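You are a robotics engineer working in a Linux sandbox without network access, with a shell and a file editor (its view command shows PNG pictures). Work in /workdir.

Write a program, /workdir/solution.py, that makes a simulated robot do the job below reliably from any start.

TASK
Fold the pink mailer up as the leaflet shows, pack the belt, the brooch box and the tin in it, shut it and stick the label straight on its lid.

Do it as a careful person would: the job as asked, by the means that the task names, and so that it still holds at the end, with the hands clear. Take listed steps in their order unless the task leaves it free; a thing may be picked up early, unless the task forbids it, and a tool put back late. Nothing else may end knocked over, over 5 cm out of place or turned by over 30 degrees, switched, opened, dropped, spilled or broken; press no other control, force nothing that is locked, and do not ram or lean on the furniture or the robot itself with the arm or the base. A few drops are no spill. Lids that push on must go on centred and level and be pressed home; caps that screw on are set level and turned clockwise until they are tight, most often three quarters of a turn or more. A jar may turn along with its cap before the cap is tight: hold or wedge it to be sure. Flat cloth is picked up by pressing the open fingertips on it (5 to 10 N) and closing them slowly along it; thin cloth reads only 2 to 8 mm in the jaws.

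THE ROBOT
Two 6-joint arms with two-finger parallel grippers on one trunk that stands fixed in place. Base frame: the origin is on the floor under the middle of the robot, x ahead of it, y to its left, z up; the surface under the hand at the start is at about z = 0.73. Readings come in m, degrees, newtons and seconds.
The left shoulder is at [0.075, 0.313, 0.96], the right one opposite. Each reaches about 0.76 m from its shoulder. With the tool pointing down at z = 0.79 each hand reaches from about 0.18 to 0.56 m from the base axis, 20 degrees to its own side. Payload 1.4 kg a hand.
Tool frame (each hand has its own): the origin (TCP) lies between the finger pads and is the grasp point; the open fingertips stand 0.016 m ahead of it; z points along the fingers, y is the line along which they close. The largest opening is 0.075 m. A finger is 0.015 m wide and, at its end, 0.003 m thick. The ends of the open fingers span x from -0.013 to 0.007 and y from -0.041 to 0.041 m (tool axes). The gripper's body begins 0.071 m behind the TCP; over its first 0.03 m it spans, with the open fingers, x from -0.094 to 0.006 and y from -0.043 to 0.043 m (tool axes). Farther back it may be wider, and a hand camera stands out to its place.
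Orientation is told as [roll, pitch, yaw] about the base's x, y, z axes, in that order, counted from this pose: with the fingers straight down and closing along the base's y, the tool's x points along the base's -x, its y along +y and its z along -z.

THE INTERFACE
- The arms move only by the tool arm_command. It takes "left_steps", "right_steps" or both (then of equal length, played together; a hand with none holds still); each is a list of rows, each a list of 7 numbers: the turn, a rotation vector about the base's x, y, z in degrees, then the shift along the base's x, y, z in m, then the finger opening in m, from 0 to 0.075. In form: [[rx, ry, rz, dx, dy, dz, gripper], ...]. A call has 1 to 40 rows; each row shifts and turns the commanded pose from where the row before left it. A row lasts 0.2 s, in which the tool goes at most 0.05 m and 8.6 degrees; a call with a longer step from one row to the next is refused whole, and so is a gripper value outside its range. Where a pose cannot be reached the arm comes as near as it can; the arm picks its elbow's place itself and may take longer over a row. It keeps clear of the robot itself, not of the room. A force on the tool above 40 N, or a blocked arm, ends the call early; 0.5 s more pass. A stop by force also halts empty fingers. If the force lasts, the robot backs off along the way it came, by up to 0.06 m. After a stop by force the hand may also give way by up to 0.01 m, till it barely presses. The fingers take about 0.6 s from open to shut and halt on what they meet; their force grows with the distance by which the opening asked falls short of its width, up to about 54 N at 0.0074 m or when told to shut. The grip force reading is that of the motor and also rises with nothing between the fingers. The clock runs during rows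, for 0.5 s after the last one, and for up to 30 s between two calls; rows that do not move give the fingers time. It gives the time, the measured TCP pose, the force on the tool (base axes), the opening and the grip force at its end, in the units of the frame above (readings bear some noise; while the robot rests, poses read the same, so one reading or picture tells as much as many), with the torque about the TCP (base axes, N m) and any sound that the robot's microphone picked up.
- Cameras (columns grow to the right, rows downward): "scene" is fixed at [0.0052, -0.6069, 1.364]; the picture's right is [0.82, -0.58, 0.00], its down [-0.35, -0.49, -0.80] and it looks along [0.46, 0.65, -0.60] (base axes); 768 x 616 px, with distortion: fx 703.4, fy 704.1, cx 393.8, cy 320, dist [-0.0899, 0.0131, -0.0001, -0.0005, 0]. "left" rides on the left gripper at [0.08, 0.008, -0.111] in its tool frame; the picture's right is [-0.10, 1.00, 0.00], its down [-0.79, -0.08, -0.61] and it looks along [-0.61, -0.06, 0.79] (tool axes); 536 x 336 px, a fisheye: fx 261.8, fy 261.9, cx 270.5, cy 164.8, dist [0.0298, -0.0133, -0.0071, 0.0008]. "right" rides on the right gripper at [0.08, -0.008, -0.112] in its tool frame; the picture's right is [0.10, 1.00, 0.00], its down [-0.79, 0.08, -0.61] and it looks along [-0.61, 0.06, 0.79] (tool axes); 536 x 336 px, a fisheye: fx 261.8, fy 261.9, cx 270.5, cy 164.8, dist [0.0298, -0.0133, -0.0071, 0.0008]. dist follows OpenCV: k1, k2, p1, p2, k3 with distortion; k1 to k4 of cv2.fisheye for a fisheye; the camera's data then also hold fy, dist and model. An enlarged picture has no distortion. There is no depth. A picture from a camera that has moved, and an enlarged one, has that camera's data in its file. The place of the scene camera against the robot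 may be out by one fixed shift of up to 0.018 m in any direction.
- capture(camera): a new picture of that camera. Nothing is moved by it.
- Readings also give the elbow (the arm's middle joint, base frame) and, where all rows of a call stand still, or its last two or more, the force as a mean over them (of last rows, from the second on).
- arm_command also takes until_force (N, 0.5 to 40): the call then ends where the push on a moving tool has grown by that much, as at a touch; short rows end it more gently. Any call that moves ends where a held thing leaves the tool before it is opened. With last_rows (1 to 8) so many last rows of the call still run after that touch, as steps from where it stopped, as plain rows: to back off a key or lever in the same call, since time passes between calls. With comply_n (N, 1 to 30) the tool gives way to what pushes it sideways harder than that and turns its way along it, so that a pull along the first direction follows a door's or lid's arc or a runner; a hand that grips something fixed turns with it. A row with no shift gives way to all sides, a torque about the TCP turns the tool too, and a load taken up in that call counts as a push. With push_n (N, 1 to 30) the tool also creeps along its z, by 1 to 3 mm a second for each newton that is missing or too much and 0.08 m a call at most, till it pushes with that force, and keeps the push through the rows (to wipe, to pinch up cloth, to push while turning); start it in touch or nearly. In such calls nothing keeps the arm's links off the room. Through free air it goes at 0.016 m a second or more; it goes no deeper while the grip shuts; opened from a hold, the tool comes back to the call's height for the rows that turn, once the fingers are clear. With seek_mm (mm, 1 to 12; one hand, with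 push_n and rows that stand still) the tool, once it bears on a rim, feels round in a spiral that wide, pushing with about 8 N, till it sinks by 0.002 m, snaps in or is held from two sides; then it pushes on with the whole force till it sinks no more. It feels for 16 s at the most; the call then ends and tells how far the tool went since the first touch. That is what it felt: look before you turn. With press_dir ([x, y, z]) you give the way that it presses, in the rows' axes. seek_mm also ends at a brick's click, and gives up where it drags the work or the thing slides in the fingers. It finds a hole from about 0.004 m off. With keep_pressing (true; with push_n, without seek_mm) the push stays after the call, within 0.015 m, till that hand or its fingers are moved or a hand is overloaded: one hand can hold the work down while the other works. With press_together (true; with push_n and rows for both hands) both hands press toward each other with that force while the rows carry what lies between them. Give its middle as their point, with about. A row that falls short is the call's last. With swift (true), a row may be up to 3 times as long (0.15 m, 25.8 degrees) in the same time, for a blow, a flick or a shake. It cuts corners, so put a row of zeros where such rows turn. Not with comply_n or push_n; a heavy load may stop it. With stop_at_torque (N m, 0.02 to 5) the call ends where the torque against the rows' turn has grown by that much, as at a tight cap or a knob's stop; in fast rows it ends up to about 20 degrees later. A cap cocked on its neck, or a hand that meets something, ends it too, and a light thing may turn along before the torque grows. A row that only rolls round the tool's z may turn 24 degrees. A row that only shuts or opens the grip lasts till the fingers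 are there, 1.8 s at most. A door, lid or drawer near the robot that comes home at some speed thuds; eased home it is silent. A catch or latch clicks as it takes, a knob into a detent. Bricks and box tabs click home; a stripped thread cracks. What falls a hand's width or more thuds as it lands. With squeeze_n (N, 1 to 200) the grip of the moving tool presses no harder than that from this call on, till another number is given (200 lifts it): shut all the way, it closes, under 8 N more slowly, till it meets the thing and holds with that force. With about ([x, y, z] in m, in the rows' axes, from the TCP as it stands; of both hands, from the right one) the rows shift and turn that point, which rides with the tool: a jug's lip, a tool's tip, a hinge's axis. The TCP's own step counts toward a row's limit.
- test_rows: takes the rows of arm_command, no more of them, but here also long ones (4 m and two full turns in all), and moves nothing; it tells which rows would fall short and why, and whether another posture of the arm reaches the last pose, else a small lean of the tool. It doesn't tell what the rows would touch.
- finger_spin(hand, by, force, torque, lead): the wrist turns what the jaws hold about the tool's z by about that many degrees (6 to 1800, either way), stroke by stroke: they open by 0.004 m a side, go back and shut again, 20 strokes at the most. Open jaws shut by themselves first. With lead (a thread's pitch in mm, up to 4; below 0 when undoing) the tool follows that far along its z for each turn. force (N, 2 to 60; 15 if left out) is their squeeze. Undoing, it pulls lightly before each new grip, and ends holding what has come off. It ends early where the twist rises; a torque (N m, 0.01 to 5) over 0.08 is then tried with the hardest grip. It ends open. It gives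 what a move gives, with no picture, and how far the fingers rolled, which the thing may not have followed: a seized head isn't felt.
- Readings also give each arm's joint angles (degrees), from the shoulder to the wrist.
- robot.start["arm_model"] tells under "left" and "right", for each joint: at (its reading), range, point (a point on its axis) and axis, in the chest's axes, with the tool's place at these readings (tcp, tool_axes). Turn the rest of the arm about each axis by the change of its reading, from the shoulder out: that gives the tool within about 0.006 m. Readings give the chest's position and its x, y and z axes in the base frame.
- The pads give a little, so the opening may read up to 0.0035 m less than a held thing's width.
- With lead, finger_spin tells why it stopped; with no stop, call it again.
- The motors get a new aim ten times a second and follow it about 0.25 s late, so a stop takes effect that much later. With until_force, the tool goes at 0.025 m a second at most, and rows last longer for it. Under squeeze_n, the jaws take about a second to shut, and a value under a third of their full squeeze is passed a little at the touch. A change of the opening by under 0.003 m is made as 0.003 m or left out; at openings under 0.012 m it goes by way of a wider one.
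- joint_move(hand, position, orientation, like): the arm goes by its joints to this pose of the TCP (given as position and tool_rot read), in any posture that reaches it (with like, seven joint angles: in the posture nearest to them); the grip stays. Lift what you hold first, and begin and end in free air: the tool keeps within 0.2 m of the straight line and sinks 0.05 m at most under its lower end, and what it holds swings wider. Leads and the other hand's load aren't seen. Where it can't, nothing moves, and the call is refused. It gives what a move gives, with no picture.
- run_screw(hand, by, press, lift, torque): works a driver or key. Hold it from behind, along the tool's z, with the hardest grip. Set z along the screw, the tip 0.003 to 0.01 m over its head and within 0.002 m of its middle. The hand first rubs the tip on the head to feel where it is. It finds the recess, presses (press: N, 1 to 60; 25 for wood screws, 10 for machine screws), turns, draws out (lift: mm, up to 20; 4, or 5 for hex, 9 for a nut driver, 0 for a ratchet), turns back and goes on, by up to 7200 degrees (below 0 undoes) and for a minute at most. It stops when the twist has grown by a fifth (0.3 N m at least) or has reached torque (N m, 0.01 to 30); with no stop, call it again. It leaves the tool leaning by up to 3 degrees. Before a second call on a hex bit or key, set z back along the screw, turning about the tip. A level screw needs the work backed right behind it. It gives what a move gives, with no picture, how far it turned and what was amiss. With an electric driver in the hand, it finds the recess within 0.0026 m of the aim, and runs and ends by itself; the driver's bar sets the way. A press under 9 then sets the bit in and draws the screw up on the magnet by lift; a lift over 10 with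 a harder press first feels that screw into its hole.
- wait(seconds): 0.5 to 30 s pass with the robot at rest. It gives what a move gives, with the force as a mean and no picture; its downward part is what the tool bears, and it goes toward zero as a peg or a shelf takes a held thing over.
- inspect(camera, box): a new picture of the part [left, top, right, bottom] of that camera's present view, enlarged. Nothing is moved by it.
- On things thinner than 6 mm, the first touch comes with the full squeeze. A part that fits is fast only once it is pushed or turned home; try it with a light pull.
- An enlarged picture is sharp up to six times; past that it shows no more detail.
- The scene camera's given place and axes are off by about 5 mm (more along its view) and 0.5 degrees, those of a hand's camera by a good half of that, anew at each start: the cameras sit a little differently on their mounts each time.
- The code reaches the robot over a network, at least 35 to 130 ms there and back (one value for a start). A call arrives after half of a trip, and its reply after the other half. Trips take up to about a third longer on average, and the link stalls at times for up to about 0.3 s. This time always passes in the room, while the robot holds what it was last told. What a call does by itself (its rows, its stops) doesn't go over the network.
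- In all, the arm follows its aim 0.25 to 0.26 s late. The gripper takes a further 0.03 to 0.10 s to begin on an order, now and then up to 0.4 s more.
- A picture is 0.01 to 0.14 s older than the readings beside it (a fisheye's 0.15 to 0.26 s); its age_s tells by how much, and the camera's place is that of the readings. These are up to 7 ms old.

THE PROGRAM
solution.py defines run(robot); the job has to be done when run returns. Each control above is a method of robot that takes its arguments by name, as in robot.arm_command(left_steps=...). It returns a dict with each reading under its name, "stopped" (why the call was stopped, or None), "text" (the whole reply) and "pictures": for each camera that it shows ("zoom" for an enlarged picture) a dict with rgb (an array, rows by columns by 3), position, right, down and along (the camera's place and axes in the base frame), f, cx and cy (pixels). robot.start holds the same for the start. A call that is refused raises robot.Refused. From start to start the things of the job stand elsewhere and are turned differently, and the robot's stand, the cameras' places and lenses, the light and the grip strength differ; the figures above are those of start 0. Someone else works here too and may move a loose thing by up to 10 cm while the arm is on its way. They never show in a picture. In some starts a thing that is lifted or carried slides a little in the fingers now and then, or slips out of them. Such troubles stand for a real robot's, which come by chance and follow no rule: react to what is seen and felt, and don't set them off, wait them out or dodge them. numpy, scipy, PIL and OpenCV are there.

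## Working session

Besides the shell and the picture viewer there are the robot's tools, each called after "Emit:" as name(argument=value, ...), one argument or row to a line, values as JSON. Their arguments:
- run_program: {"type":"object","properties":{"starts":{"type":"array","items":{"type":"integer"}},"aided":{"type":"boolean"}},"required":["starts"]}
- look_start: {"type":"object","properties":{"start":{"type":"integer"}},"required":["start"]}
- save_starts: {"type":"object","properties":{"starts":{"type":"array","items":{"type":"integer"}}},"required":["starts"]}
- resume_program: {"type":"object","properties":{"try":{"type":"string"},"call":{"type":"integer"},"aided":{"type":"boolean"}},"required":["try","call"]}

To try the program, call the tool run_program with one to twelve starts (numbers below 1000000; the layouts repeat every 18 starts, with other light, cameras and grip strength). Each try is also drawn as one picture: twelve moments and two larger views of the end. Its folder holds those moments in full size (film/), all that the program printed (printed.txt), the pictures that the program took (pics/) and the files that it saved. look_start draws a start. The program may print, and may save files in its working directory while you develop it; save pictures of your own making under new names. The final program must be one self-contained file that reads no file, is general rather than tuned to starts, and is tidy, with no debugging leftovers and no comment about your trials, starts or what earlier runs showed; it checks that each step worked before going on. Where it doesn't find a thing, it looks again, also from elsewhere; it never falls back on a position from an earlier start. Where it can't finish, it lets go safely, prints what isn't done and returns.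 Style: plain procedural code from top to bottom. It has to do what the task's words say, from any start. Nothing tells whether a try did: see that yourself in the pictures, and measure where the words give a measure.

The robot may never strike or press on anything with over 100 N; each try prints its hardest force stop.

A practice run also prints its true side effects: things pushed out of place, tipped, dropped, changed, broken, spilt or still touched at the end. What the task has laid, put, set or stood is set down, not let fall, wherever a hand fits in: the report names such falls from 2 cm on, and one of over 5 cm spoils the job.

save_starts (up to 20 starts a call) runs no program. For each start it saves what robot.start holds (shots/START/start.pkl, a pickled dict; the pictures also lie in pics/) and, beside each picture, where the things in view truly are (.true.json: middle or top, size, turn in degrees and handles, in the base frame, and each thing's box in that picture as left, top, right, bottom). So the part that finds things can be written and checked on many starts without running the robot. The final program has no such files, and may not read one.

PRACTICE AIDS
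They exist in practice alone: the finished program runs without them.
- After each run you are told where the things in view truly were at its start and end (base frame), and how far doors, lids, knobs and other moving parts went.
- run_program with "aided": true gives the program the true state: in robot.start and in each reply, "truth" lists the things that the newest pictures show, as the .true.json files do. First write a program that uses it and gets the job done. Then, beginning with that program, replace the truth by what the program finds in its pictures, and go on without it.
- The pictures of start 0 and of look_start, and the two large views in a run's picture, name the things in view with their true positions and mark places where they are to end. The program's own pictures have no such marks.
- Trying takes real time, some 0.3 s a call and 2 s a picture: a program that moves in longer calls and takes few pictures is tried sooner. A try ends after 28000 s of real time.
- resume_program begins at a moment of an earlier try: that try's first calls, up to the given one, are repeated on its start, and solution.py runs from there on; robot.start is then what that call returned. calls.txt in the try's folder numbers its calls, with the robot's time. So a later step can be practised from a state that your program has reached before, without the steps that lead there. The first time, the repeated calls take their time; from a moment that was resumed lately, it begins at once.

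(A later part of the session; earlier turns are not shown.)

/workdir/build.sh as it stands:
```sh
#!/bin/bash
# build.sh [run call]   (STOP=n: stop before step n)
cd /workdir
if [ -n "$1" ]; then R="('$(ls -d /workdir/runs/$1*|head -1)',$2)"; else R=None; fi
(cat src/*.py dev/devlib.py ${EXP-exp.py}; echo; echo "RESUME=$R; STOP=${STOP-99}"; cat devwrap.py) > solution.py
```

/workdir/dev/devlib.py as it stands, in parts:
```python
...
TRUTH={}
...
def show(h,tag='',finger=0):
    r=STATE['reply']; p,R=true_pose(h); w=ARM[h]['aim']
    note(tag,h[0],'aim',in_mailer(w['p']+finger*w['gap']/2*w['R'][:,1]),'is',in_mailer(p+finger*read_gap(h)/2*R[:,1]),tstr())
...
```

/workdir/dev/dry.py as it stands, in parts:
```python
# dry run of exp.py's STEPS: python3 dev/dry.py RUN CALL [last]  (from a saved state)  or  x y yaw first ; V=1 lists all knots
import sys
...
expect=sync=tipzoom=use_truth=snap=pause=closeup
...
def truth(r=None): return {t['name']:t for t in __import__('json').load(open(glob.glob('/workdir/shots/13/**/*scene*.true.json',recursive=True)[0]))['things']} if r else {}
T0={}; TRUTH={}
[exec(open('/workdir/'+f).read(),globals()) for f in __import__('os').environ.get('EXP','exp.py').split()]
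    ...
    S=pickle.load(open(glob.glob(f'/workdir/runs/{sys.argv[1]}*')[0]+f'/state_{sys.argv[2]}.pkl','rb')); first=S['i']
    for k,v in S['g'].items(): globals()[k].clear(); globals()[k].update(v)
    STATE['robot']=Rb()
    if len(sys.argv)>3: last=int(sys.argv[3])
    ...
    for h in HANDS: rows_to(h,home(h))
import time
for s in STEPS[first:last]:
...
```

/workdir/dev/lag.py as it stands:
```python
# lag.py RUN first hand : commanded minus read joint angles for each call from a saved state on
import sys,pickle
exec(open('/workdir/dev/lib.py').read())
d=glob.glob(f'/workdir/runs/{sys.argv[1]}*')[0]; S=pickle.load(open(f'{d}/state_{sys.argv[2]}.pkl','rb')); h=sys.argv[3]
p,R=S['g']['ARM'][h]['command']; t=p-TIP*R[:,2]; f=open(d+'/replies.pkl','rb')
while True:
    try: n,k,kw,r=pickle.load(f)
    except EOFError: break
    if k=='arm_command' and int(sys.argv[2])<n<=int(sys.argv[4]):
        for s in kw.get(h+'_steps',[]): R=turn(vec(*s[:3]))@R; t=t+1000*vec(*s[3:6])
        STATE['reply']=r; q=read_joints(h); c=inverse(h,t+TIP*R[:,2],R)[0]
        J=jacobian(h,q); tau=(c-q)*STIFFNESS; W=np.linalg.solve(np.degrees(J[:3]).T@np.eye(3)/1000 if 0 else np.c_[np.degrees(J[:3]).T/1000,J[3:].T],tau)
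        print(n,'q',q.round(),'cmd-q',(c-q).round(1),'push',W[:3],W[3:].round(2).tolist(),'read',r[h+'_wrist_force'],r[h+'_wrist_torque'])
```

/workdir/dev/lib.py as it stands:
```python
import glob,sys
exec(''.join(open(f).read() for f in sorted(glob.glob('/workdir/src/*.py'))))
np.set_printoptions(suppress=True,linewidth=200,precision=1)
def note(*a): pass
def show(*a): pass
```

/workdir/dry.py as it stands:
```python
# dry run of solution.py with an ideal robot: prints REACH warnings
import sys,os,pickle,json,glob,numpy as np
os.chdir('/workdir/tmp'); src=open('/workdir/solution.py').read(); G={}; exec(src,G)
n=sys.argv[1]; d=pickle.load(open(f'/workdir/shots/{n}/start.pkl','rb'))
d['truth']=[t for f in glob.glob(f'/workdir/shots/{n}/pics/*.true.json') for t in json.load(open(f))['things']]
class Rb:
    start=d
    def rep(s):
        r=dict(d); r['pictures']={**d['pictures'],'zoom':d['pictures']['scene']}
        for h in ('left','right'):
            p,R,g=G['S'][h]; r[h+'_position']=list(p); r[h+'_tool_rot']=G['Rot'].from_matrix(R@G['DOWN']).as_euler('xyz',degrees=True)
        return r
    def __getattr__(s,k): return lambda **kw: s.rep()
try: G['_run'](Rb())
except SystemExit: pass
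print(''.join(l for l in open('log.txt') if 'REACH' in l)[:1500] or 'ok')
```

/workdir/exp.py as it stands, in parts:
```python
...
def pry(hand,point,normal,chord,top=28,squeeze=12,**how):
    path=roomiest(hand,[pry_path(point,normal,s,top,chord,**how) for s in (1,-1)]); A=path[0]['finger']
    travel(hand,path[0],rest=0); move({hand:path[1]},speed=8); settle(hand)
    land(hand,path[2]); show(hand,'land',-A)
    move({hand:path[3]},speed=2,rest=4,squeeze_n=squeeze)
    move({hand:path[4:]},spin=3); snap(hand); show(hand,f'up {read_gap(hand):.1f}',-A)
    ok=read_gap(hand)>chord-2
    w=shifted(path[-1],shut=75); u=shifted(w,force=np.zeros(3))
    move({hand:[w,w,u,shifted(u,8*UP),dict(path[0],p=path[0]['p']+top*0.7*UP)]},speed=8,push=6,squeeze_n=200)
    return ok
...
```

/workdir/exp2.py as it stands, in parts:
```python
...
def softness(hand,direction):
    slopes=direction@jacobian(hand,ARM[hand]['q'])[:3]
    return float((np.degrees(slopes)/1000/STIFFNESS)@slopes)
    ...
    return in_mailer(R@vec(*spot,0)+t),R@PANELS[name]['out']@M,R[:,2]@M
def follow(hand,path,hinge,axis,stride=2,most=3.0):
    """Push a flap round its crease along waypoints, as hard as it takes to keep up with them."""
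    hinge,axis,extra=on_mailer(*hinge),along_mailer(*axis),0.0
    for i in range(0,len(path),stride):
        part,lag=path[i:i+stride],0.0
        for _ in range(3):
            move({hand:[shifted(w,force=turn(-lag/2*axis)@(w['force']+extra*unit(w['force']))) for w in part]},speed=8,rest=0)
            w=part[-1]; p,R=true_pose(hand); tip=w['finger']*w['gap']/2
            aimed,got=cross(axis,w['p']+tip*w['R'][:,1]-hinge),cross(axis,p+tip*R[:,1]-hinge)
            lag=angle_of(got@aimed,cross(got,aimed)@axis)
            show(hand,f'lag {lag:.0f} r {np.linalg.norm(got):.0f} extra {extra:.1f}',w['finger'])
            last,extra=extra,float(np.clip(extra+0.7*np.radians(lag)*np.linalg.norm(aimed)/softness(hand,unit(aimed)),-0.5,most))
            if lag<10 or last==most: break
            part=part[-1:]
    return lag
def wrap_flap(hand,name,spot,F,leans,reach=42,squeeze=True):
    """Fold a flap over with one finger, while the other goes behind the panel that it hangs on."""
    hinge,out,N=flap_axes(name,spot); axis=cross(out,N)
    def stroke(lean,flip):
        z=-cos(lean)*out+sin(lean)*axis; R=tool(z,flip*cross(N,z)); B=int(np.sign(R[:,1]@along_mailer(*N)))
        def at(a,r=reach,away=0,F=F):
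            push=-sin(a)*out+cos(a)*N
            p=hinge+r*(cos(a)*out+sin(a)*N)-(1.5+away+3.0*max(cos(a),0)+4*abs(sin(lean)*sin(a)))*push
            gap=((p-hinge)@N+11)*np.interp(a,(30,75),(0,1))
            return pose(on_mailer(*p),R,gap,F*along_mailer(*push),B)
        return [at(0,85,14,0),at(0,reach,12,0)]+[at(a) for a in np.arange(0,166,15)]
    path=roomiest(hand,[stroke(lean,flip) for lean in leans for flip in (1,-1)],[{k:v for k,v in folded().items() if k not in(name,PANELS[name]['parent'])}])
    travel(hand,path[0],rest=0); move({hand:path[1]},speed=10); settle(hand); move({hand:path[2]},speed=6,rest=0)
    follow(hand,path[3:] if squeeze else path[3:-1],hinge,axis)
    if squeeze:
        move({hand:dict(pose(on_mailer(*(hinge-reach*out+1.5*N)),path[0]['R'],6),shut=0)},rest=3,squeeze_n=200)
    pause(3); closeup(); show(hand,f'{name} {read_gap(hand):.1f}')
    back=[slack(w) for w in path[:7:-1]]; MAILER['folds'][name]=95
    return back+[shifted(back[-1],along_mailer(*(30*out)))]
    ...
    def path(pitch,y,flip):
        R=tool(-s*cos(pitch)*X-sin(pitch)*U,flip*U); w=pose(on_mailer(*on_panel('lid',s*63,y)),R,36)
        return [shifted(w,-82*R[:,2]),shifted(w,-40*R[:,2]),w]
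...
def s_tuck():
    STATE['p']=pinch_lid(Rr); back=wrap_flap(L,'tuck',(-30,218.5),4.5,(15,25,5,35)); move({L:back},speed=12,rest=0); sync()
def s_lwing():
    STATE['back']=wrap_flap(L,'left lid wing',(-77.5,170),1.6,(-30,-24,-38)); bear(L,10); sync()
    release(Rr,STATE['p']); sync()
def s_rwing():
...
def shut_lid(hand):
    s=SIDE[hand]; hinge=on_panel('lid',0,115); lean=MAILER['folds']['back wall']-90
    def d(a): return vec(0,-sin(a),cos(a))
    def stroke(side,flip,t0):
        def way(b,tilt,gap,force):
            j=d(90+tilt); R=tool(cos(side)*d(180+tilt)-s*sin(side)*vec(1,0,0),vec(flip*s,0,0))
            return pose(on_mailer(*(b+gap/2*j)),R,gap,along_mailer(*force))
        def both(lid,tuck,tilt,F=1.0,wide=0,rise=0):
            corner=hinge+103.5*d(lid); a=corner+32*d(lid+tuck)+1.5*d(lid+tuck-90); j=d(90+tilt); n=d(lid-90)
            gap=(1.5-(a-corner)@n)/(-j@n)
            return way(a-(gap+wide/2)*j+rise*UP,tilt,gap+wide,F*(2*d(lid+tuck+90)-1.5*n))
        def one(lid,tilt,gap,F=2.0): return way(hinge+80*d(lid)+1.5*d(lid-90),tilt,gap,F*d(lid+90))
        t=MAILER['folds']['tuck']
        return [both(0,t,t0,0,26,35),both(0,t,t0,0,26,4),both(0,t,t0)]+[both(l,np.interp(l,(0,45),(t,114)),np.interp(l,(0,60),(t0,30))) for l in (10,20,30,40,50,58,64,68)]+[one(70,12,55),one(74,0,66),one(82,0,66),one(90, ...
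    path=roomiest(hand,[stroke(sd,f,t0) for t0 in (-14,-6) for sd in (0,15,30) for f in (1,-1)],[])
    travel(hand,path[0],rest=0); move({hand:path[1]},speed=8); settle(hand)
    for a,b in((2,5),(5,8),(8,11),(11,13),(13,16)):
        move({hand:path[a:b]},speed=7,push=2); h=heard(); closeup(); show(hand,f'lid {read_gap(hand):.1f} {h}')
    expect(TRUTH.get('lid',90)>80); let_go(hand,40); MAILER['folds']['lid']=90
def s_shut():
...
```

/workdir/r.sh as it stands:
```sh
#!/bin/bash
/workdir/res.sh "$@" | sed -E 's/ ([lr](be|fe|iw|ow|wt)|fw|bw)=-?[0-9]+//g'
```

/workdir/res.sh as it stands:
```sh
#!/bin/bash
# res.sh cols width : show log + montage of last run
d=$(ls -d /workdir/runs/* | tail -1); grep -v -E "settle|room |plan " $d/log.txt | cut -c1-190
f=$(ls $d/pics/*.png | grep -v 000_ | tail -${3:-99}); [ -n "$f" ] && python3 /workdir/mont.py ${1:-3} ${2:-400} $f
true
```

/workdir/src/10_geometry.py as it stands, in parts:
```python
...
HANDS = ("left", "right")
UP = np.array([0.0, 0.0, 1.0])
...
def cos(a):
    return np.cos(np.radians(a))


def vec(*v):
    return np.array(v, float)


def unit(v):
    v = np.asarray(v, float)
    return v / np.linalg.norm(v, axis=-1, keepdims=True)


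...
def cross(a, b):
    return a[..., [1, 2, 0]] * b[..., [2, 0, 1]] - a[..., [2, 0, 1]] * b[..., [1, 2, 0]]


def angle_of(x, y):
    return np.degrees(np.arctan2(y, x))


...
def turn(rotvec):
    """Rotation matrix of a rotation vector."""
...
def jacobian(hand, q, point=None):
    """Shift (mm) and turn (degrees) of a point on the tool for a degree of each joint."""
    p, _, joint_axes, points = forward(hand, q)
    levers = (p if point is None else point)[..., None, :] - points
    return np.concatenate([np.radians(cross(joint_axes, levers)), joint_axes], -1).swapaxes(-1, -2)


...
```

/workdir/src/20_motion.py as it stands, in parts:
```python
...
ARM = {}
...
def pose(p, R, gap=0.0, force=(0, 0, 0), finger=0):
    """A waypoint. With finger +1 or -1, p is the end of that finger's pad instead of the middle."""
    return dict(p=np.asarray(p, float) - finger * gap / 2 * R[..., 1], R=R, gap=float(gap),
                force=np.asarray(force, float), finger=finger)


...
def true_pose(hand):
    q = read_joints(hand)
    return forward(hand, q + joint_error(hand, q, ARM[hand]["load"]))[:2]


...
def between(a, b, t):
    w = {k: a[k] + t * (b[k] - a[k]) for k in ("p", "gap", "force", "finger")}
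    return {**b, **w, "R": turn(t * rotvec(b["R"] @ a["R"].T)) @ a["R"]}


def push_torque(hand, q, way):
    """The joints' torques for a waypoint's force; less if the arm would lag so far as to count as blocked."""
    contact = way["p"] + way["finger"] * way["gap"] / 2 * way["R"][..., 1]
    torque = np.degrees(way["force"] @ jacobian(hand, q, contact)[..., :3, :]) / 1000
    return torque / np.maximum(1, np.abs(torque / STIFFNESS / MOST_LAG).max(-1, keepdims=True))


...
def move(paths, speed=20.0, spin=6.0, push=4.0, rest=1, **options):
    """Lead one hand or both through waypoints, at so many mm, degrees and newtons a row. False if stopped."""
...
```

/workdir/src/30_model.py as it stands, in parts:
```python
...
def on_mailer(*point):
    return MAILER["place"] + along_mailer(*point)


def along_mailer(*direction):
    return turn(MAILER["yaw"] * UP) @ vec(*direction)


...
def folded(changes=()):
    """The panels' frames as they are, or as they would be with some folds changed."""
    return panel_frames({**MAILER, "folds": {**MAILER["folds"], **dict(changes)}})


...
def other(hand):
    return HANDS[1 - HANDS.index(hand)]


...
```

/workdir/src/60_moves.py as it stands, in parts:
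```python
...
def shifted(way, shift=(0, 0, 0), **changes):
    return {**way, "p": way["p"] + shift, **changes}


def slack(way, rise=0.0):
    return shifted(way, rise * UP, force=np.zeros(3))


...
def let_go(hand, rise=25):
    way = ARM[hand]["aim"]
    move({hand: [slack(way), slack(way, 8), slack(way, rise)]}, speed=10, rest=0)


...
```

Emit:
resume_program(
  try="055_start13",
  call=649,
  aided=true,
)

```text
start 13: the program ran to its end; ended at 970 s after 166 calls; force stops 0; side effects: order box flap is still touched; order box right side is still touched; picture: runs/058_start13/film.png
truly, at the start (base frame, m): pink mailer middle [0.347, -0.066, 0.731], turned -88.0 degrees; belt middle [0.309, 0.276, 0.744], turned -87.0 degrees; pink mailer inside top [0.351, -0.066, 0.733], turned -88.0 degrees; brooch box middle [0.389, 0.281, 0.744], turned -83.0 degrees; tin middle [0.469, 0.285, 0.744], turned -87.0 degrees; label middle [0.414, -0.302, 0.805], turned -121.0 degrees; pink mailer front wall middle [0.263, -0.068, 0.731], turned to 0.0 degrees (shut 90.0, open 0.0); pink mailer back wall middle [0.432, -0.064, 0.731], turned to -0.0 degrees (shut 90.0, open 0.0); pink mailer right outer wall middle [0.35, -0.185, 0.731], turned to -0.0 degrees (shut 90.0, open 0.0); pink mailer right front ear middle [0.267, -0.177, 0.731], turned to -0.0 degrees (shut 90.0, open 0.0); pink mailer left outer wall middle [0.344, 0.053, 0.731], turned to -0.0 degrees (shut 90.0, open 0.0); pink mailer left front ear middle [0.261, 0.041, 0.731], turned to -0.0 degrees (shut 90.0, open 0.0); pink mailer right wall top middle [0.351, -0.219, 0.731], turned to 0.0 degrees (shut 90.0, open 0.0); pink mailer right back ear middle [0.433,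 -0.172, 0.731], turned to 0.0 degrees (shut 90.0, open 0.0); pink mailer left back ear middle [0.427, 0.045, 0.731], turned to 0.0 degrees (shut 90.0, open 0.0); pink mailer left wall top middle [0.343, 0.087, 0.731], turned to 0.0 degrees (shut 90.0, open 0.0)
truly, at the end (base frame, m): pink mailer middle [0.244, -0.363, 0.765], turned 180.0 degrees; belt middle [0.296, -0.386, 0.764], turned -140.0 degrees; pink mailer inside top [0.245, -0.367, 0.767], turned 180.0 degrees; brooch box middle [0.205, -0.39, 0.788], turned -175.0 degrees; tin middle [0.259, -0.353, 0.77], turned -177.0 degrees; label middle [0.414, -0.302, 0.805], turned -121.0 degrees; pink mailer tuck flap middle [0.293, -0.383, 0.953], turned to -17.2 degrees (shut 90.0, open 0.0); pink mailer lid middle [0.274, -0.397, 0.878], turned to 11.3 degrees (shut 90.0, open 0.0); pink mailer right lid wing middle [0.198, -0.375, 0.891], turned to 90.8 degrees (shut 90.0, open 0.0); pink mailer left lid wing middle [0.342, -0.376, 0.854], turned to 102.3 degrees (shut 90.0, open 0.0); pink mailer right wall top middle [0.177, -0.357, 0.845], turned to 82.1 degrees (shut 90.0, open 0.0); pink mailer back wall middle [0.253, -0.414, 0.8], turned to 89.0 degrees (shut 90.0, open 0.0); pink mailer left wall top middle [0.342, -0.357, 0.803], turned to 79.7 degrees (shut 90.0, open 0.0); pink mailer right back ear middle [0.17, -0.391, 0.818], turned to 89.5 degrees (shut 90.0, open 0.0); pink mailer right inner wall middle [0.174, -0.36, 0.816], turned to 97.1 degrees (shut 90.0, open 0.0); pink mailer right outer wall middle [0.166, -0.36, 0.816], turned to 89.6 degrees (shut 90.0, open 0.0)
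truly, parts that move: pink mailer front wall turns from 90 (shut) to 0 (open) degrees: 0 at the start, 0 to 89.7 on the way, 89.7 at the end; pink mailer back wall turns from 90 (shut) to 0 (open) degrees: -0 at the start, -0 to 91.3 on the way, 89 at the end; pink mailer right outer wall turns from 90 (shut) to 0 (open) degrees: -0 at the start, -0 to 89.6 on the way, 89.6 at the end; pink mailer right front ear turns from 90 (shut) to 0 (open) degrees: -0 at the start, -0 to 89.5 on the way, 89.5 at the end; pink mailer left outer wall turns from 90 (shut) to 0 (open) degrees: -0 at the start, -0 to 89.6 on the way, 89.6 at the end; pink mailer left front ear turns from 90 (shut) to 0 (open) degrees: -0 at the start, -0 to 89.5 on the way, 89.5 at the end; pink mailer right wall top turns from 90 (shut) to 0 (open) degrees: 0 at the start, 0 to 82.1 on the way, 82.1 at the end; pink mailer right back ear turns from 90 (shut) to 0 (open) degrees: 0 at the start, 0 to 89.5 on the way, 89.5 at the end
```

```bash
cd /workdir; ./r.sh 4 380 12
```

```text
649 ===== 12 s_tuck
672 pinched 2.3 r aim [63.  56.6 90.5] is [63.6 54.7 91. ] M[358 -22 731] -90 t0 llw=1 l=-1 tf=1
690 lag -1 r 40 extra 0.0 l aim [-30.   42.2 205.2] is [-30.6  42.3 202.8] M[355 -24 732] -88 t0 llw=1 l=2 rlw=1 tf=11
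692 lag 16 r 38 extra -0.1 l aim [-30.   24.5 191.9] is [-28.7  36.1 196.5] M[353 -25 732] -87 t0 llw=1 l=2 rlw=3 tf=15
694 lag 14 r 39 extra 1.2 l aim [-30.   24.5 191.9] is [-28.8  34.4 196.4] M[353 -25 732] -87 t0 llw=1 l=3 rlw=3 tf=17
696 lag 13 r 38 extra 2.3 l aim [-30.   24.5 191.9] is [-29.1  33.8 195.5] M[353 -25 732] -87 t0 llw=1 l=3 rlw=3 tf=19
698 lag 15 r 16 extra 3.0 l aim [-30.   16.  170.5] is [-28.5  43.1 172. ] M[353 -24 732] -87 t0 llw=1 l=2 rlw=3 tf=21
700 lag -65 r 24 extra 3.0 l aim [-30.   19.5 148.6] is [-33.6  57.4 141.9] M[354 -24 732] -87 t0 llw=1 l=1 rlw=3 tf=26
702 lag -51 r 34 extra -0.5 l aim [-30.   34.  131.3] is [-32.7  67.6 133.3] M[354 -23 732] -88 t0 llw=1 rlw=3 tf=19
704 lag -44 r 41 extra -0.5 l aim [-30.   44.3 126.2] is [-29.2  75.4 128.7] M[356 -22 732] -89 t0 llw=1 rlw=2 tf=14
708 tuck 0.0 l aim [-30.   55.7 124. ] is [-27.2  74.3 127. ] M[355 -23 731] -88 t0 llw=1 rlw=2 tf=23
711 sync M[352 -22 732] -87 t0 llw=1 rlw=3 tf=18
711 ===== 13 s_lwing
727 lag 4 r 39 extra 0.0 l aim [-116.3   34.7  117.1] is [-114.2   39.   116.9] M[353 -21 732] -88 t0 llw=29 l=-1 rlw=2
729 lag -6 r 43 extra 0.4 l aim [-102.3   17.3  116.7] is [-98.7  14.8 116.6] M[352 -21 732] -88 t0 llw=66 l=-1 rlw=2
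731 lag -5 r 42 extra -0.3 l aim [-80.6   9.5 116.5] is [-77.2   8.8 113.8] M[353 -20 732] -89 t0 llw=95 l=-1 rlw=2
733 lag -5 r 43 extra -0.5 l aim [-59.   13.7 116.6] is [-55.6  13.9 114.4] M[354 -20 732] -89 t0 llw=121 l=-1 rlw=1 tf=14
735 lag -5 r 41 extra -0.5 l aim [-42.3  28.5 117. ] is [-40.9  32.5 114.7] M[355 -20 732] -90 t0 llw=148 l=-1 rlw=1 tf=14
737 lag -5 r 42 extra -0.5 l aim [-37.4  38.8 117.2] is [-36.2  42.6 114.9] M[355 -19 732] -90 t0 llw=161 l=-1 rlw=1 tf=14
741 left lid wing 7.6 l aim [-35.5  50.  117.4] is [-35.3  52.1 115.8] M[353 -22 732] -88 t0 llw=172 l=1 rlw=2 tf=12
744 sync M[353 -22 732] -88 t0 llw=172 l=1 rlw=2 tf=12
749 sync M[355 -23 731] -87 t0 llw=172 l=1 rlw=1 tf=10
749 ===== 14 s_rwing
759 lag 5 r 39 extra 0.0 r aim [116.5  36.3 117.1] is [115.1  40.9 117.5] M[355 -23 731] -87 t0 llw=172 l=1 rlw=21 tf=10
761 lag -4 r 41 extra 0.6 r aim [102.9  18.8 116.8] is [100.   18.  118.2] M[354 -23 731] -87 t0 llw=172 l=1 rlw=62 tf=10
763 lag -2 r 41 extra 0.1 r aim [ 81.5  10.6 116.6] is [ 80.1  11.4 118. ] M[354 -24 731] -87 t0 llw=172 l=1 rlw=91 tf=10
765 lag -2 r 41 extra -0.4 r aim [ 59.6  14.5 116.7] is [ 58.8  15.5 117.4] M[354 -24 731] -87 t0 llw=172 l=1 rlw=122 tf=10
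767 lag -6 r 40 extra -0.5 r aim [ 42.5  29.3 117. ] is [ 42.   33.6 117.3] M[355 -24 732] -87 t0 llw=172 l=1 rlw=157 tf=10
769 right lid wing 35.0 r aim [ 42.5  46.5 117.4] is [ 42.1  51.1 118. ] M[355 -24 732] -86 t0 llw=172 l=1 rlw=157 tf=10
772 sync M[355 -24 731] -86 t0 llw=172 l=1 rlw=91 tf=10
777 sync M[361 -27 731] -87 t0 llw=104 l=1 rlw=91
777 ===== 15 s_shut
780 sync M[361 -27 731] -87 t0 llw=104 l=1 rlw=91 tf=10
797 lid 28.5  r aim [  0.    1.4 170.4] is [ -1.   -1.1 171.7] M[359 -27 731] -87 t0 llw=103 l=17 rlw=91 tf=23
800 lid 35.0  r aim [  0.  -20.  105.8] is [-11.4  12.1 142.4] M[363 -20 731] -86 t0 llw=103 l=18 rlw=91 tf=26
803 lid 38.4  r aim [  0.  -25.5  79.2] is [-16.3   3.4 109.1] M[393  -8 731] -80 t0 llw=103 l=52 rlw=91 tf=14
806 lid 66.5  r aim [  0.  -55.9  86. ] is [ -8.4 -36.7  94.7] M[380 -13 731] -80 t0 llw=103 l=67 rlw=91 tf=-12
809 lid 66.9  r aim [  0.  -59.4  64. ] is [ -7.4 -43.2  70.7] M[379 -13 731] -80 t0 llw=103 l=85 rlw=91 tf=-32
814 sync M[ 244 -363  765] 180 t16 llw=102 l=11 rlw=91 tf=-17
815 belt[-49.  21.  34.] -140 t16 brooch box[42. 27. 58.] -175 t16 tin[-11. -11.  40.] -177 t16
815 ===== 16 
```

```bash
cd /workdir; python3 dev/lag.py 058 649 left 706 2>&1 | tail -12;  python3 dev/lag.py 058 649 right 706 2>&1 | tail -10; ls runs/058_start13/pics | head -30; grep -A3 -n "tuck" runs/058_start13/printed.txt | head
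```

```text
684 q [ 30.  34.  68.  60.  57. -55.] cmd-q [-0.5  0.1 -0.5  0.7 -0.2 -0.5] push [ 6.7 -0.6  3.3] [0.77, 1.61, -1.0] read [-8.0, 3.5, -3.2] [-0.08, -0.01, 0.03]
686 q [ 30.  35.  67.  61.  57. -56.] cmd-q [-0.5 -0.4  0.5 -0.1  0.1 -0.3] push [-6.4  4.4 -3.1] [-1.37, -1.57, 0.83] read [-5.2, 2.1, -2.3] [-0.03, -0.04, 0.0]
688 q [ 31.  32.  73.  61.  57. -54.] cmd-q [ 0.5 -1.   1.   2.8 -1.9  0.3] push [-14.2   5.7  -3.6] [-1.97, -2.71, 1.51] read [-0.5, 0.7, -0.3] [0.05, -0.07, 0.06]
690 q [ 32.  27.  80.  55.  58. -53.] cmd-q [ 0.8 -0.   1.5  5.1 -2.2  0.8] push [-11.    3.5  -4.1] [-1.24, -1.63, 0.84] read [5.6, 0.2, 2.7] [-0.03, -0.14, -0.04]
692 q [ 32.  26.  83.  50.  60. -53.] cmd-q [ 0.6  1.6  2.1  5.  -1.6  0.1] push [-6.5  2.4 -7.7] [-1.04, -0.81, 0.27] read [3.3, 1.7, 5.8] [-0.01, 0.01, -0.02]
694 q [ 32.  26.  83.  50.  59. -53.] cmd-q [ 0.9  1.9  2.4  6.7 -2.   0.5] push [-6.7  1.7 -7.9] [-0.8, -0.56, 0.16] read [9.6, -0.1, 8.6] [-0.02, 0.02, -0.05]
696 q [ 32.  26.  84.  50.  59. -53.] cmd-q [ 1.   2.3  2.4  8.  -1.9  0.7] push [-4.3  0.2 -7.2] [-0.17, 0.18, -0.21] read [5.8, 0.1, 8.1] [-0.01, -0.06, -0.02]
698 q [ 31.  28.  86.  43.  61. -54.] cmd-q [ 0.5  2.3  2.7  5.6  0.4 -0. ] push [-7.7  3.  -9.9] [-1.08, -1.34, 0.48] read [0.5, 1.9, 4.4] [0.05, 0.34, -0.05]
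700 q [ 31.  31.  89.  36.  63. -55.] cmd-q [-0.1  0.9  1.6  2.8 -0.  -0.5] push [-6.4  4.2 -5.2] [-1.17, -1.36, 0.35] read [3.2, -0.7, 4.5] [0.11, 0.34, -0.03]
702 q [ 30.  32.  89.  35.  62. -55.] cmd-q [ 0.   0.5  0.4  1.1 -0.9 -0.5] push [ 0.2  0.3 -1.5] [-0.16, 0.19, -0.25] read [-2.3, 2.8, 1.1] [0.08, 0.12, -0.03]
704 q [ 30.  34.  88.  35.  61. -55.] cmd-q [-0.4 -0.   0.1  0.1 -0.6 -0.3] push [ 0.4  1.5 -0.1] [-0.34, 0.1, -0.14] read [4.9, -1.5, -0.7] [0.03, 0.1, 0.03]
706 q [ 31.  34.  89.  36.  59. -55.] cmd-q [ 0.4  0.   1.1  2.8 -1.3  0.1] push [-7.4  3.  -1.7] [-0.89, -1.24, 0.56] read [2.4, -0.4, 1.5] [0.03, 0.08, -0.12]
688 q [  7.  39. 115.  18.  38.  99.] cmd-q [-0.2  2.7  2.1  1.8 10.3  1.1] push [ -4.9   0.7 -10.7] [0.08, -0.69, -1.57] read [0.0, -1.1, 12.8] [-0.11, -0.21, 0.13]
690 q [  7.  39. 115.  18.  38.  99.] cmd-q [-0.3  2.7  2.2  1.6 10.4  1.9] push [ -5.4   0.9 -10.8] [0.13, -0.78, -1.95] read [-0.5, -2.4, 13.5] [-0.02, -0.36, 0.13]
692 q [  7.  39. 115.  18.  38.  97.] cmd-q [-0.3  2.7  2.2  1.5 10.4  3.1] push [ -6.1   2.1 -10.7] [0.07, -0.89, -2.45] read [-1.6, -1.7, 12.2] [-0.01, -0.41, 0.33]
694 q [  7.  39. 115.  18.  38.  98.] cmd-q [-0.3  2.7  2.   1.8 10.4  2.9] push [ -4.4   1.5 -10.9] [0.09, -0.59, -1.91] read [-2.5, -2.8, 11.5] [0.0, -0.55, 0.28]
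696 q [  7.  39. 115.  18.  38.  98.] cmd-q [-0.3  2.7  2.   1.8 10.4  2.9] push [ -4.    1.4 -10.8] [0.08, -0.52, -1.81] read [-2.6, -2.6, 12.3] [-0.08, -0.51, 0.28]
698 q [  7.  39. 115.  18.  38.  98.] cmd-q [-0.3  2.7  2.1  1.6 10.4  2.7] push [ -5.    1.4 -10.8] [0.09, -0.71, -2.06] read [-1.4, -2.4, 12.9] [0.02, -0.32, 0.26]
700 q [  7.  39. 115.  18.  38.  98.] cmd-q [-0.4  2.7  2.   1.7 10.4  2.2] push [ -4.2   0.8 -11. ] [0.14, -0.59, -1.69] read [-0.8, -1.6, 10.8] [0.07, -0.28, 0.36]
702 q [  7.  39. 115.  18.  38.  99.] cmd-q [-0.4  2.8  2.   1.8 10.3  1.6] push [ -3.9   0.1 -11. ] [0.17, -0.54, -1.42] read [-1.7, -1.5, 12.1] [-0.11, -0.2, 0.24]
704 q [  7.  39. 115.  18.  38. 100.] cmd-q [-0.4  2.7  2.   1.7 10.3  0.7] push [ -4.2  -0.3 -10.9] [0.17, -0.61, -1.29] read [-0.5, -0.3, 12.1] [-0.09, -0.1, 0.11]
706 q [  7.  39. 115.  18.  38.  99.] cmd-q [-0.4  2.7  2.   1.7 10.3  1.2] push [ -4.1   0.  -10.9] [0.16, -0.59, -1.41] read [-0.3, 0.0, 11.3] [0.03, -0.21, 0.19]
712_zoom.json
712_zoom.png
735_zoom.json
735_zoom.png
772_zoom.json
772_zoom.png
775_zoom.json
775_zoom.png
805_zoom.json
805_zoom.png
808_zoom.json
808_zoom.png
813_zoom.json
813_zoom.png
834_zoom.json
834_zoom.png
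837_zoom.json
837_zoom.png
842_zoom.json
842_zoom.png
845_zoom.json
845_zoom.png
863_zoom.json
863_zoom.png
866_zoom.json
866_zoom.png
869_zoom.json
869_zoom.png
872_zoom.json
872_zoom.png
```

```bash
cd /workdir; python3 - <<'E'
s=open('src/20_motion.py').read()
s=s.replace("force=np.asarray(force, float), finger=finger)","force=np.asarray(force, float), torque=np.zeros(3), finger=finger)")
s=s.replace('for k in ("p", "gap", "force", "finger")}','for k in ("p", "gap", "force", "torque", "finger")}')
s=s.replace('''    torque = np.degrees(way["force"] @ jacobian(hand, q, contact)[..., :3, :]) / 1000
''','''    torque = np.r_[np.degrees(way["force"]) / 1000, way["torque"]] @ jacobian(hand, q, contact)
''')
open('src/20_motion.py','w').write(s)
s=open('src/60_moves.py').read()
s=s.replace("force=np.zeros(3))","force=np.zeros(3), torque=np.zeros(3))")
open('src/60_moves.py','w').write(s)
for f in('devwrap.py','dev/dry.py'):
    s=open(f).read()
    s=s.replace("globals()[k].update(v)\n","globals()[k].update(v)\n"+("        " if f=='devwrap.py' else "    ")+"[ARM[h]['aim'].setdefault('torque',np.zeros(3)) for h in HANDS]\n")
    open(f,'w').write(s)
s=open('exp2.py').read()
a=s.index('def follow('); b=s.index('def wrap_flap')
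s=s[:a]+'''def follow(hand,path,hinge,axis,stride=2,most=3.0):
    """Push a flap round its crease, as hard as it takes to keep up with the waypoints, while the other hand bears the push."""
    hinge,axis,extra,moved=on_mailer(*hinge),along_mailer(*axis),0.0,np.zeros(3)
    holder=other(hand); grip=ARM[holder]['aim']; p0,R0=true_pose(holder)
    def brace(w):
        back=-0.8*w['force']*(1,1,0)
        return dict(grip,force=grip['force']+back,torque=cross(w['p']-grip['p'],back)/1000)
    for i in range(0,len(path),stride):
        part,lag=path[i:i+stride],0.0
        for _ in range(3):
            ways=[shifted(w,moved,force=turn(-lag/2*axis)@(w['force']+extra*unit(w['force']))) for w in part]
            move({hand:ways,holder:[brace(w) for w in ways]},speed=8,push=2,rest=0)
            p,R=true_pose(holder); moved=p+R@R0.T@(hinge-p0)-hinge
            w=part[-1]; p,R=true_pose(hand); tip=w['finger']*w['gap']/2
            aimed,got=cross(axis,w['p']+tip*w['R'][:,1]-hinge),cross(axis,p+tip*R[:,1]-hinge-moved)
            lag=angle_of(got@aimed,cross(got,aimed)@axis)
            show(hand,f'lag {lag:.0f} r {np.linalg.norm(got):.0f} extra {extra:.1f} moved {moved.round()}',w['finger'])
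            last,extra=extra,float(np.clip(extra+0.7*np.radians(lag)*np.linalg.norm(aimed)/softness(hand,unit(aimed)),-0.5,most))
            if lag<10 or last==most: break
            part=part[-1:]
    return grip
'''+s[b:]
s=s.replace("""    follow(hand,path[3:] if squeeze else path[3:-1],hinge,axis)
""","""    grip=follow(hand,path[3:] if squeeze else path[3:-1],hinge,axis,1 if F>3 else 2)
""")
s=s.replace("path[0]['R'],6),shut=0)},rest=3","path[0]['R'],6),shut=0),other(hand):grip},rest=3")
s=s.replace("move({hand:path[2]},speed=6,rest=0)","move({hand:slack(path[2])},speed=6,rest=0)")
s=s.replace("4.5,(15,25,5,35))","5.0,(25,35,15),reach=45)")
s=s.replace("""def s_lwing():
""","""def s_lwing():
    expect(TRUTH['tuck flap']>70)
""")
s=s.replace("expect(TRUTH.get('lid',90)>80); let_go(hand,40)","expect(TRUTH.get('lid',90)>80 and TRUTH['tuck flap']>70); let_go(hand,40)")
open('exp2.py','w').write(s)
E
sed -i 's/^T0={}; TRUTH={}/T0={}; TRUTH={}/; s/^import time/TRUTH.update({"tuck flap":99})\nimport time/' dev/dry.py
EXP="exp.py exp2.py" python3 dev/dry.py 055 649 2>&1 | tail -18;  EXP="exp.py exp2.py" ./build.sh 055 649
```

```text
-- s_tuck
  room right 73.20895472952134
    worst p[63. 57. 90.] tilt52 head-179 cam179 gap36 ik16 room12 +hands12 cardshort-17@[-21.   3. -19.]
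  room left 0.0
    worst p[-30.  78. 251.] tilt35 head-1 cam-179 gap-0 ik16 room255 +hands114 cardshort-72@[ 4. -2. -3.]
-- s_lwing
  room left 428.4668707070974
    worst p[-37.  56. 117.] tilt60 head-1 cam-178 gap24 ik33 room83 +hands83 cardshort15@[-28. -10. -55.]
-- s_rwing
  room right 205.351224487011
    worst p[162.  76. 117.] tilt52 head-179 cam179 gap-0 ik37 room8 +hands8 cardshort-72@[-79.  14. -70.]
-- s_shut
  room right 0.0
    worst p[  0.  41. 195.] tilt33 head-157 cam-8 gap61 ik14 room182 +hands182 cardshort0@[ 4.  2. -3.]
```

Emit:
resume_program(
  try="055_start13",
  call=649,
  aided=true,
)

```text
start 13: the program ran to its end; ended at 971 s after 168 calls; force stops 0; side effects: order box lid is still touched; order box flap is still touched; picture: runs/059_start13/film.png
truly, at the start (base frame, m): pink mailer middle [0.347, -0.066, 0.731], turned -88.0 degrees; belt middle [0.309, 0.276, 0.744], turned -87.0 degrees; pink mailer inside top [0.351, -0.066, 0.733], turned -88.0 degrees; brooch box middle [0.389, 0.281, 0.744], turned -83.0 degrees; tin middle [0.469, 0.285, 0.744], turned -87.0 degrees; label middle [0.414, -0.302, 0.805], turned -121.0 degrees; pink mailer front wall middle [0.263, -0.068, 0.731], turned to 0.0 degrees (shut 90.0, open 0.0); pink mailer back wall middle [0.432, -0.064, 0.731], turned to -0.0 degrees (shut 90.0, open 0.0); pink mailer right outer wall middle [0.35, -0.185, 0.731], turned to -0.0 degrees (shut 90.0, open 0.0); pink mailer right front ear middle [0.267, -0.177, 0.731], turned to -0.0 degrees (shut 90.0, open 0.0); pink mailer left outer wall middle [0.344, 0.053, 0.731], turned to -0.0 degrees (shut 90.0, open 0.0); pink mailer left front ear middle [0.261, 0.041, 0.731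], turned to -0.0 degrees (shut 90.0, open 0.0); pink mailer right wall top middle [0.351, -0.219, 0.731], turned to 0.0 degrees (shut 90.0, open 0.0); pink mailer right back ear middle [0.433, -0.172, 0.731], turned to 0.0 degrees (shut 90.0, open 0.0); pink mailer left back ear middle [0.427, 0.045, 0.731], turned to 0.0 degrees (shut 90.0, open 0.0); pink mailer left wall top middle [0.343, 0.087, 0.731], turned to 0.0 degrees (shut 90.0, open 0.0)
truly, at the end (base frame, m): pink mailer middle [0.359, -0.021, 0.731], turned -96.0 degrees; belt middle [0.387, 0.024, 0.741], turned -54.0 degrees; pink mailer inside top [0.363, -0.021, 0.733], turned -96.0 degrees; brooch box middle [0.376, -0.067, 0.741], turned -93.0 degrees; tin middle [0.347, -0.011, 0.741], turned -92.0 degrees; label middle [0.414, -0.302, 0.805], turned -121.0 degrees; pink mailer tuck flap middle [0.313, -0.016, 0.819], turned to 101.7 degrees (shut 90.0, open 0.0); pink mailer lid middle [0.366, -0.022, 0.819], turned to 58.7 degrees (shut 90.0, open 0.0); pink mailer front wall middle [0.305, -0.016, 0.762], turned to 90.4 degrees (shut 90.0, open 0.0); pink mailer right lid wing middle [0.347, -0.097, 0.8], turned to 89.1 degrees (shut 90.0, open 0.0); pink mailer left lid wing middle [0.362, 0.051, 0.8], turned to 103.3 degrees (shut 90.0, open 0.0); pink mailer right wall top middle [0.35, -0.106, 0.793], turned to 81.8 degrees (shut 90.0, open 0.0); pink mailer back wall middle [0.412, -0.026, 0.762], turned to 91.3 degrees (shut 90.0, open 0.0); pink mailer left wall top middle [0.367, 0.064, 0.793], turned to 79.9 degrees (shut 90.0, open 0.0); pink mailer right inner wall middle [0.351, -0.102, 0.763], turned to 97.4 degrees (shut 90.0, open 0.0); pink mailer right outer wall middle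 [0.35, -0.109, 0.762], turned to 89.6 degrees (shut 90.0, open 0.0)
truly, parts that move: pink mailer front wall turns from 90 (shut) to 0 (open) degrees: 0 at the start, 0 to 90.4 on the way, 90.4 at the end; pink mailer back wall turns from 90 (shut) to 0 (open) degrees: -0 at the start, -0 to 91.3 on the way, 91.3 at the end; pink mailer right outer wall turns from 90 (shut) to 0 (open) degrees: -0 at the start, -0 to 89.6 on the way, 89.6 at the end; pink mailer right front ear turns from 90 (shut) to 0 (open) degrees: -0 at the start, -0 to 89.5 on the way, 89.5 at the end; pink mailer left outer wall turns from 90 (shut) to 0 (open) degrees: -0 at the start, -0 to 89.6 on the way, 89.6 at the end; pink mailer left front ear turns from 90 (shut) to 0 (open) degrees: -0 at the start, -0 to 89.5 on the way, 89.5 at the end; pink mailer right wall top turns from 90 (shut) to 0 (open) degrees: 0 at the start, 0 to 81.8 on the way, 81.8 at the end; pink mailer right back ear turns from 90 (shut) to 0 (open) degrees: 0 at the start, 0 to 0 on the way, 0 at the end
FAILED AssertionError()
```

```bash
cd /workdir; ./r.sh 4 380 12
```

```text
649 ===== 12 s_tuck
670 pinched 2.3 r aim [63.  56.6 90.5] is [62.3 55.5 90.4] M[359 -22 731] -90 t0 llw=1 rlw=1 tf=1
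688 lag -8 r 44 extra 0.0 moved [ 2. -2. -0.] l aim [-30.   51.9 210.8] is [-29.9  48.5 207.7] M[359 -22 732] -90 t0 llw=1 rlw=2 tf=14
690 lag 6 r 44 extra -0.5 moved [ 1. -2. -0.] l aim [-28.1  43.  207.5] is [-29.6  46.4 208. ] M[358 -22 732] -89 t0 llw=1 l=1 rlw=2 tf=14
692 lag 8 r 45 extra -0.1 moved [ 0. -2. -0.] l aim [-28.   31.3 201.7] is [-29.2  36.2 204.4] M[357 -23 732] -89 t0 llw=1 l=1 rlw=3 tf=28
694 lag -5 r 45 extra 0.5 moved [-1. -1. -0.] l aim [-28.1  22.  193.1] is [-27.9  19.2 189.3] M[357 -23 732] -88 t0 llw=1 l=1 rlw=3 tf=60
696 lag -14 r 44 extra 0.1 moved [-1. -1. -0.] l aim [-28.7  14.8 182.2] is [-29.3  12.5 171.6] M[357 -23 732] -88 t0 llw=1 l=1 rlw=3 tf=88
698 lag -13 r 43 extra -0.5 moved [-3. -0. -0.] l aim [-28.9  11.8 170.5] is [-29.7  11.7 160.1] M[357 -23 732] -88 t0 llw=1 l=1 rlw=3 tf=104
700 lag -13 r 42 extra -0.5 moved [-4.  0.  0.] l aim [-29.8  10.2 158.6] is [-30.1  14.7 150.4] M[357 -23 732] -88 t0 llw=1 l=1 rlw=2 tf=118
702 lag -11 r 42 extra -0.5 moved [-4.  0.  0.] l aim [-30.4  12.8 147.3] is [-30.6  19.4 141.4] M[358 -22 732] -89 t0 llw=1 l=1 rlw=1 tf=131
704 lag -13 r 42 extra -0.5 moved [-4.  0. -0.] l aim [-30.4  19.1 137. ] is [-31.5  28.4 132.9] M[359 -21 732] -90 t0 llw=1 l=1 tf=146
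706 lag -17 r 41 extra -0.5 moved [-3.  1.  0.] l aim [-30.3  28.3 128.7] is [-31.4  42.5 127.3] M[360 -20 732] -91 t0 llw=1 l=1 rlw=-1 tf=164
708 lag -10 r 42 extra -0.5 moved [-2.  1.  0.] l aim [-30.5  40.2 123.3] is [-31.4  50.1 124.9] M[361 -20 732] -92 t0 llw=1 rlw=-1 tf=172
712 tuck 7.2 l aim [-30.   55.7 121. ] is [-30.5  55.8 125.3] M[362 -20 732] -92 t1 llw=1 l=2 rlw=-1 tf=172
715 sync M[362 -20 732] -92 t0 llw=1 rlw=-1 tf=102
715 ===== 13 s_lwing
729 lag 1 r 43 extra 0.0 moved [ 1. -1. -0.] l aim [-116.5   37.8  117.5] is [-117.    40.1  116.4] M[359 -21 732] -90 t0 llw=14 l=-1 rlw=2 tf=102
731 lag 1 r 38 extra 0.2 moved [-2.  1.  0.] l aim [-102.5   21.9  117.4] is [-101.6   22.3  116.5] M[357 -22 732] -89 t0 llw=48 rlw=2 tf=102
733 lag -4 r 43 extra 0.4 moved [-2.  0.  0.] l aim [-82.   10.2 117.7] is [-78.9   9.4 117.1] M[358 -22 732] -89 t0 llw=91 rlw=2 tf=102
735 lag -3 r 43 extra -0.5 moved [-1.  1.  0.] l aim [-60.   14.1 118. ] is [-57.8  15.  117. ] M[359 -21 732] -90 t0 llw=124 l=-1 rlw=1 tf=102
737 lag -3 r 41 extra -0.5 moved [-1.  1.  0.] l aim [-43.1  29.7 117.7] is [-42.4  32.5 115.9] M[361 -20 732] -91 t0 llw=155 tf=102
739 lag -3 r 42 extra -0.5 moved [-1.  0.  0.] l aim [-38.   40.6 118. ] is [-37.6  42.8 115.6] M[362 -19 732] -91 t0 llw=168 rlw=-1 tf=102
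743 left lid wing 7.2 l aim [-35.5  52.7 117.5] is [-36.1  52.9 115.6] M[362 -20 733] -91 t1 llw=172 l=1 tf=102
746 sync M[362 -21 733] -91 t1 llw=172 l=1 tf=102
751 sync M[362 -21 732] -91 t1 llw=172 tf=102
751 ===== 14 s_rwing
767 lag 6 r 39 extra 0.0 moved [-1. -0.  0.] r aim [116.5  37.4 117.4] is [115.7  41.7 118.9] M[363 -22 732] -91 t0 llw=172 rlw=25 tf=102
769 lag -3 r 41 extra 0.7 moved [-0. -0.  0.] r aim [103.2  19.  117.5] is [100.8  19.5 119.7] M[363 -22 732] -91 t0 llw=172 rlw=65 tf=102
771 lag -3 r 42 extra 0.3 moved [ 0. -1.  1.] r aim [ 82.   11.4 117.7] is [ 79.9  12.2 117.8] M[363 -23 732] -91 t0 llw=172 rlw=93 tf=102
773 lag -3 r 41 extra -0.4 moved [-0. -1.  0.] r aim [ 60.2  16.  117.8] is [ 58.9  16.9 117.7] M[363 -23 732] -91 t0 llw=172 rlw=121 tf=102
775 lag -7 r 39 extra -0.5 moved [-0. -1.  1.] r aim [ 43.1  30.3 117.8] is [ 43.4  35.7 117.3] M[363 -23 732] -91 t0 llw=172 rlw=153 tf=102
777 right lid wing 34.6 r aim [ 43.1  47.5 117.9] is [ 43.4  53.  117.6] M[363 -23 732] -90 t0 llw=172 rlw=153 tf=102
780 sync M[363 -23 732] -90 t0 llw=172 rlw=89 tf=102
785 sync M[367 -29 731] -92 t0 llw=104 l=-1 rlw=89 tf=102
785 ===== 15 s_shut
788 sync M[367 -29 731] -92 t0 llw=104 l=-1 rlw=89 tf=102
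805 lid 34.6  r aim [ -0.    9.6 141.6] is [  0.4  13.7 144.3] M[367 -29 731] -92 t0 llw=104 l=14 rlw=89 tf=115
808 lid 34.6  r aim [ -0.  -19.2 105.5] is [ -6.5  -9.1 116.9] M[378 -21 731] -93 t0 llw=104 l=42 rlw=89 tf=115
811 lid 38.8  r aim [ -0.  -25.   79.2] is [ -7.7 -12.3  91.5] M[384 -21 731] -93 t0 llw=103 l=59 rlw=89 tf=115
814 lid 65.7  r aim [ -0.  -55.4  86. ] is [ -7.9 -35.7  97.2] M[370 -22 731] -95 t0 llw=103 l=59 rlw=89 tf=102
817 lid 66.1  r aim [ -0.  -58.9  64. ] is [-13.3 -30.5  85.4] M[359 -21 731] -96 t0 llw=103 l=59 rlw=89 tf=102
817 EXC                                ~~~~~~~~^^^^
  File "solution.py", line 1390, in shut_lid
    expect(TRUTH.get('lid',90)>80 and TRUTH['tuck flap']>70); let_go(hand,40); MAILER['folds']['lid']=90
    ~~~~~~^^^^^^^^^^^^^^^^^^^^^^^^^^^^^^^^^^^^^^^^^^^^^^^^^^
  File "solution.py", line 1068, in expect
    def expect(c): assert c
                          ^
AssertionError
```

```bash
cd /workdir
python3 - <<'E'
s=open('exp2.py').read()
s=s.replace("F*(2*d(lid+tuck+90)-1.5*n))","F*vec(0,-2.5*cos(lid),-4.5))")
s=s.replace("def one(lid,tilt,gap,F=2.0): return way(hinge+80*d(lid)+1.5*d(lid-90),tilt,gap,F*d(lid+90))","def one(lid,tilt,gap,F=5.0): return way(hinge+78*d(lid)+1.5*d(lid-90),tilt,gap,-F*UP)")
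s=s.replace("both(0,t,t0)]+[both(l,np.interp(l,(0,45),(t,114))","both(0,t,t0,0)]+[both(l,np.interp(l,(0,30),(t,112))")
s=s.replace("(10,20,30,40,50,58,64,68)]+[one(70,12,55),one(74,0,66),one(82,0,66),one(90,0,66),one(90,0,66,8)]","(10,20,30,40,50,58,64,69)]+[one(72,15,52),one(76,4,62),one(83,4,62),one(90,4,62),one(90,4,62,12)]")
s=s.replace("((2,5),(5,8),(8,11),(11,13),(13,16))","((2,5),(5,8),(8,11),(11,13),(13,15),(15,16))")
open('exp2.py','w').write(s)
E
EXP="exp.py exp2.py" python3 dev/dry.py 059 785 2>&1 | tail -18;  EXP="exp.py exp2.py" ./build.sh 059 785
```

```text
-- s_shut
  room right 0.0
    worst p[ -0.  39. 191.] tilt33 head-157 cam-8 gap60 ik16 room176 +hands176 cardshort0@[ 4.  2. -3.]
```

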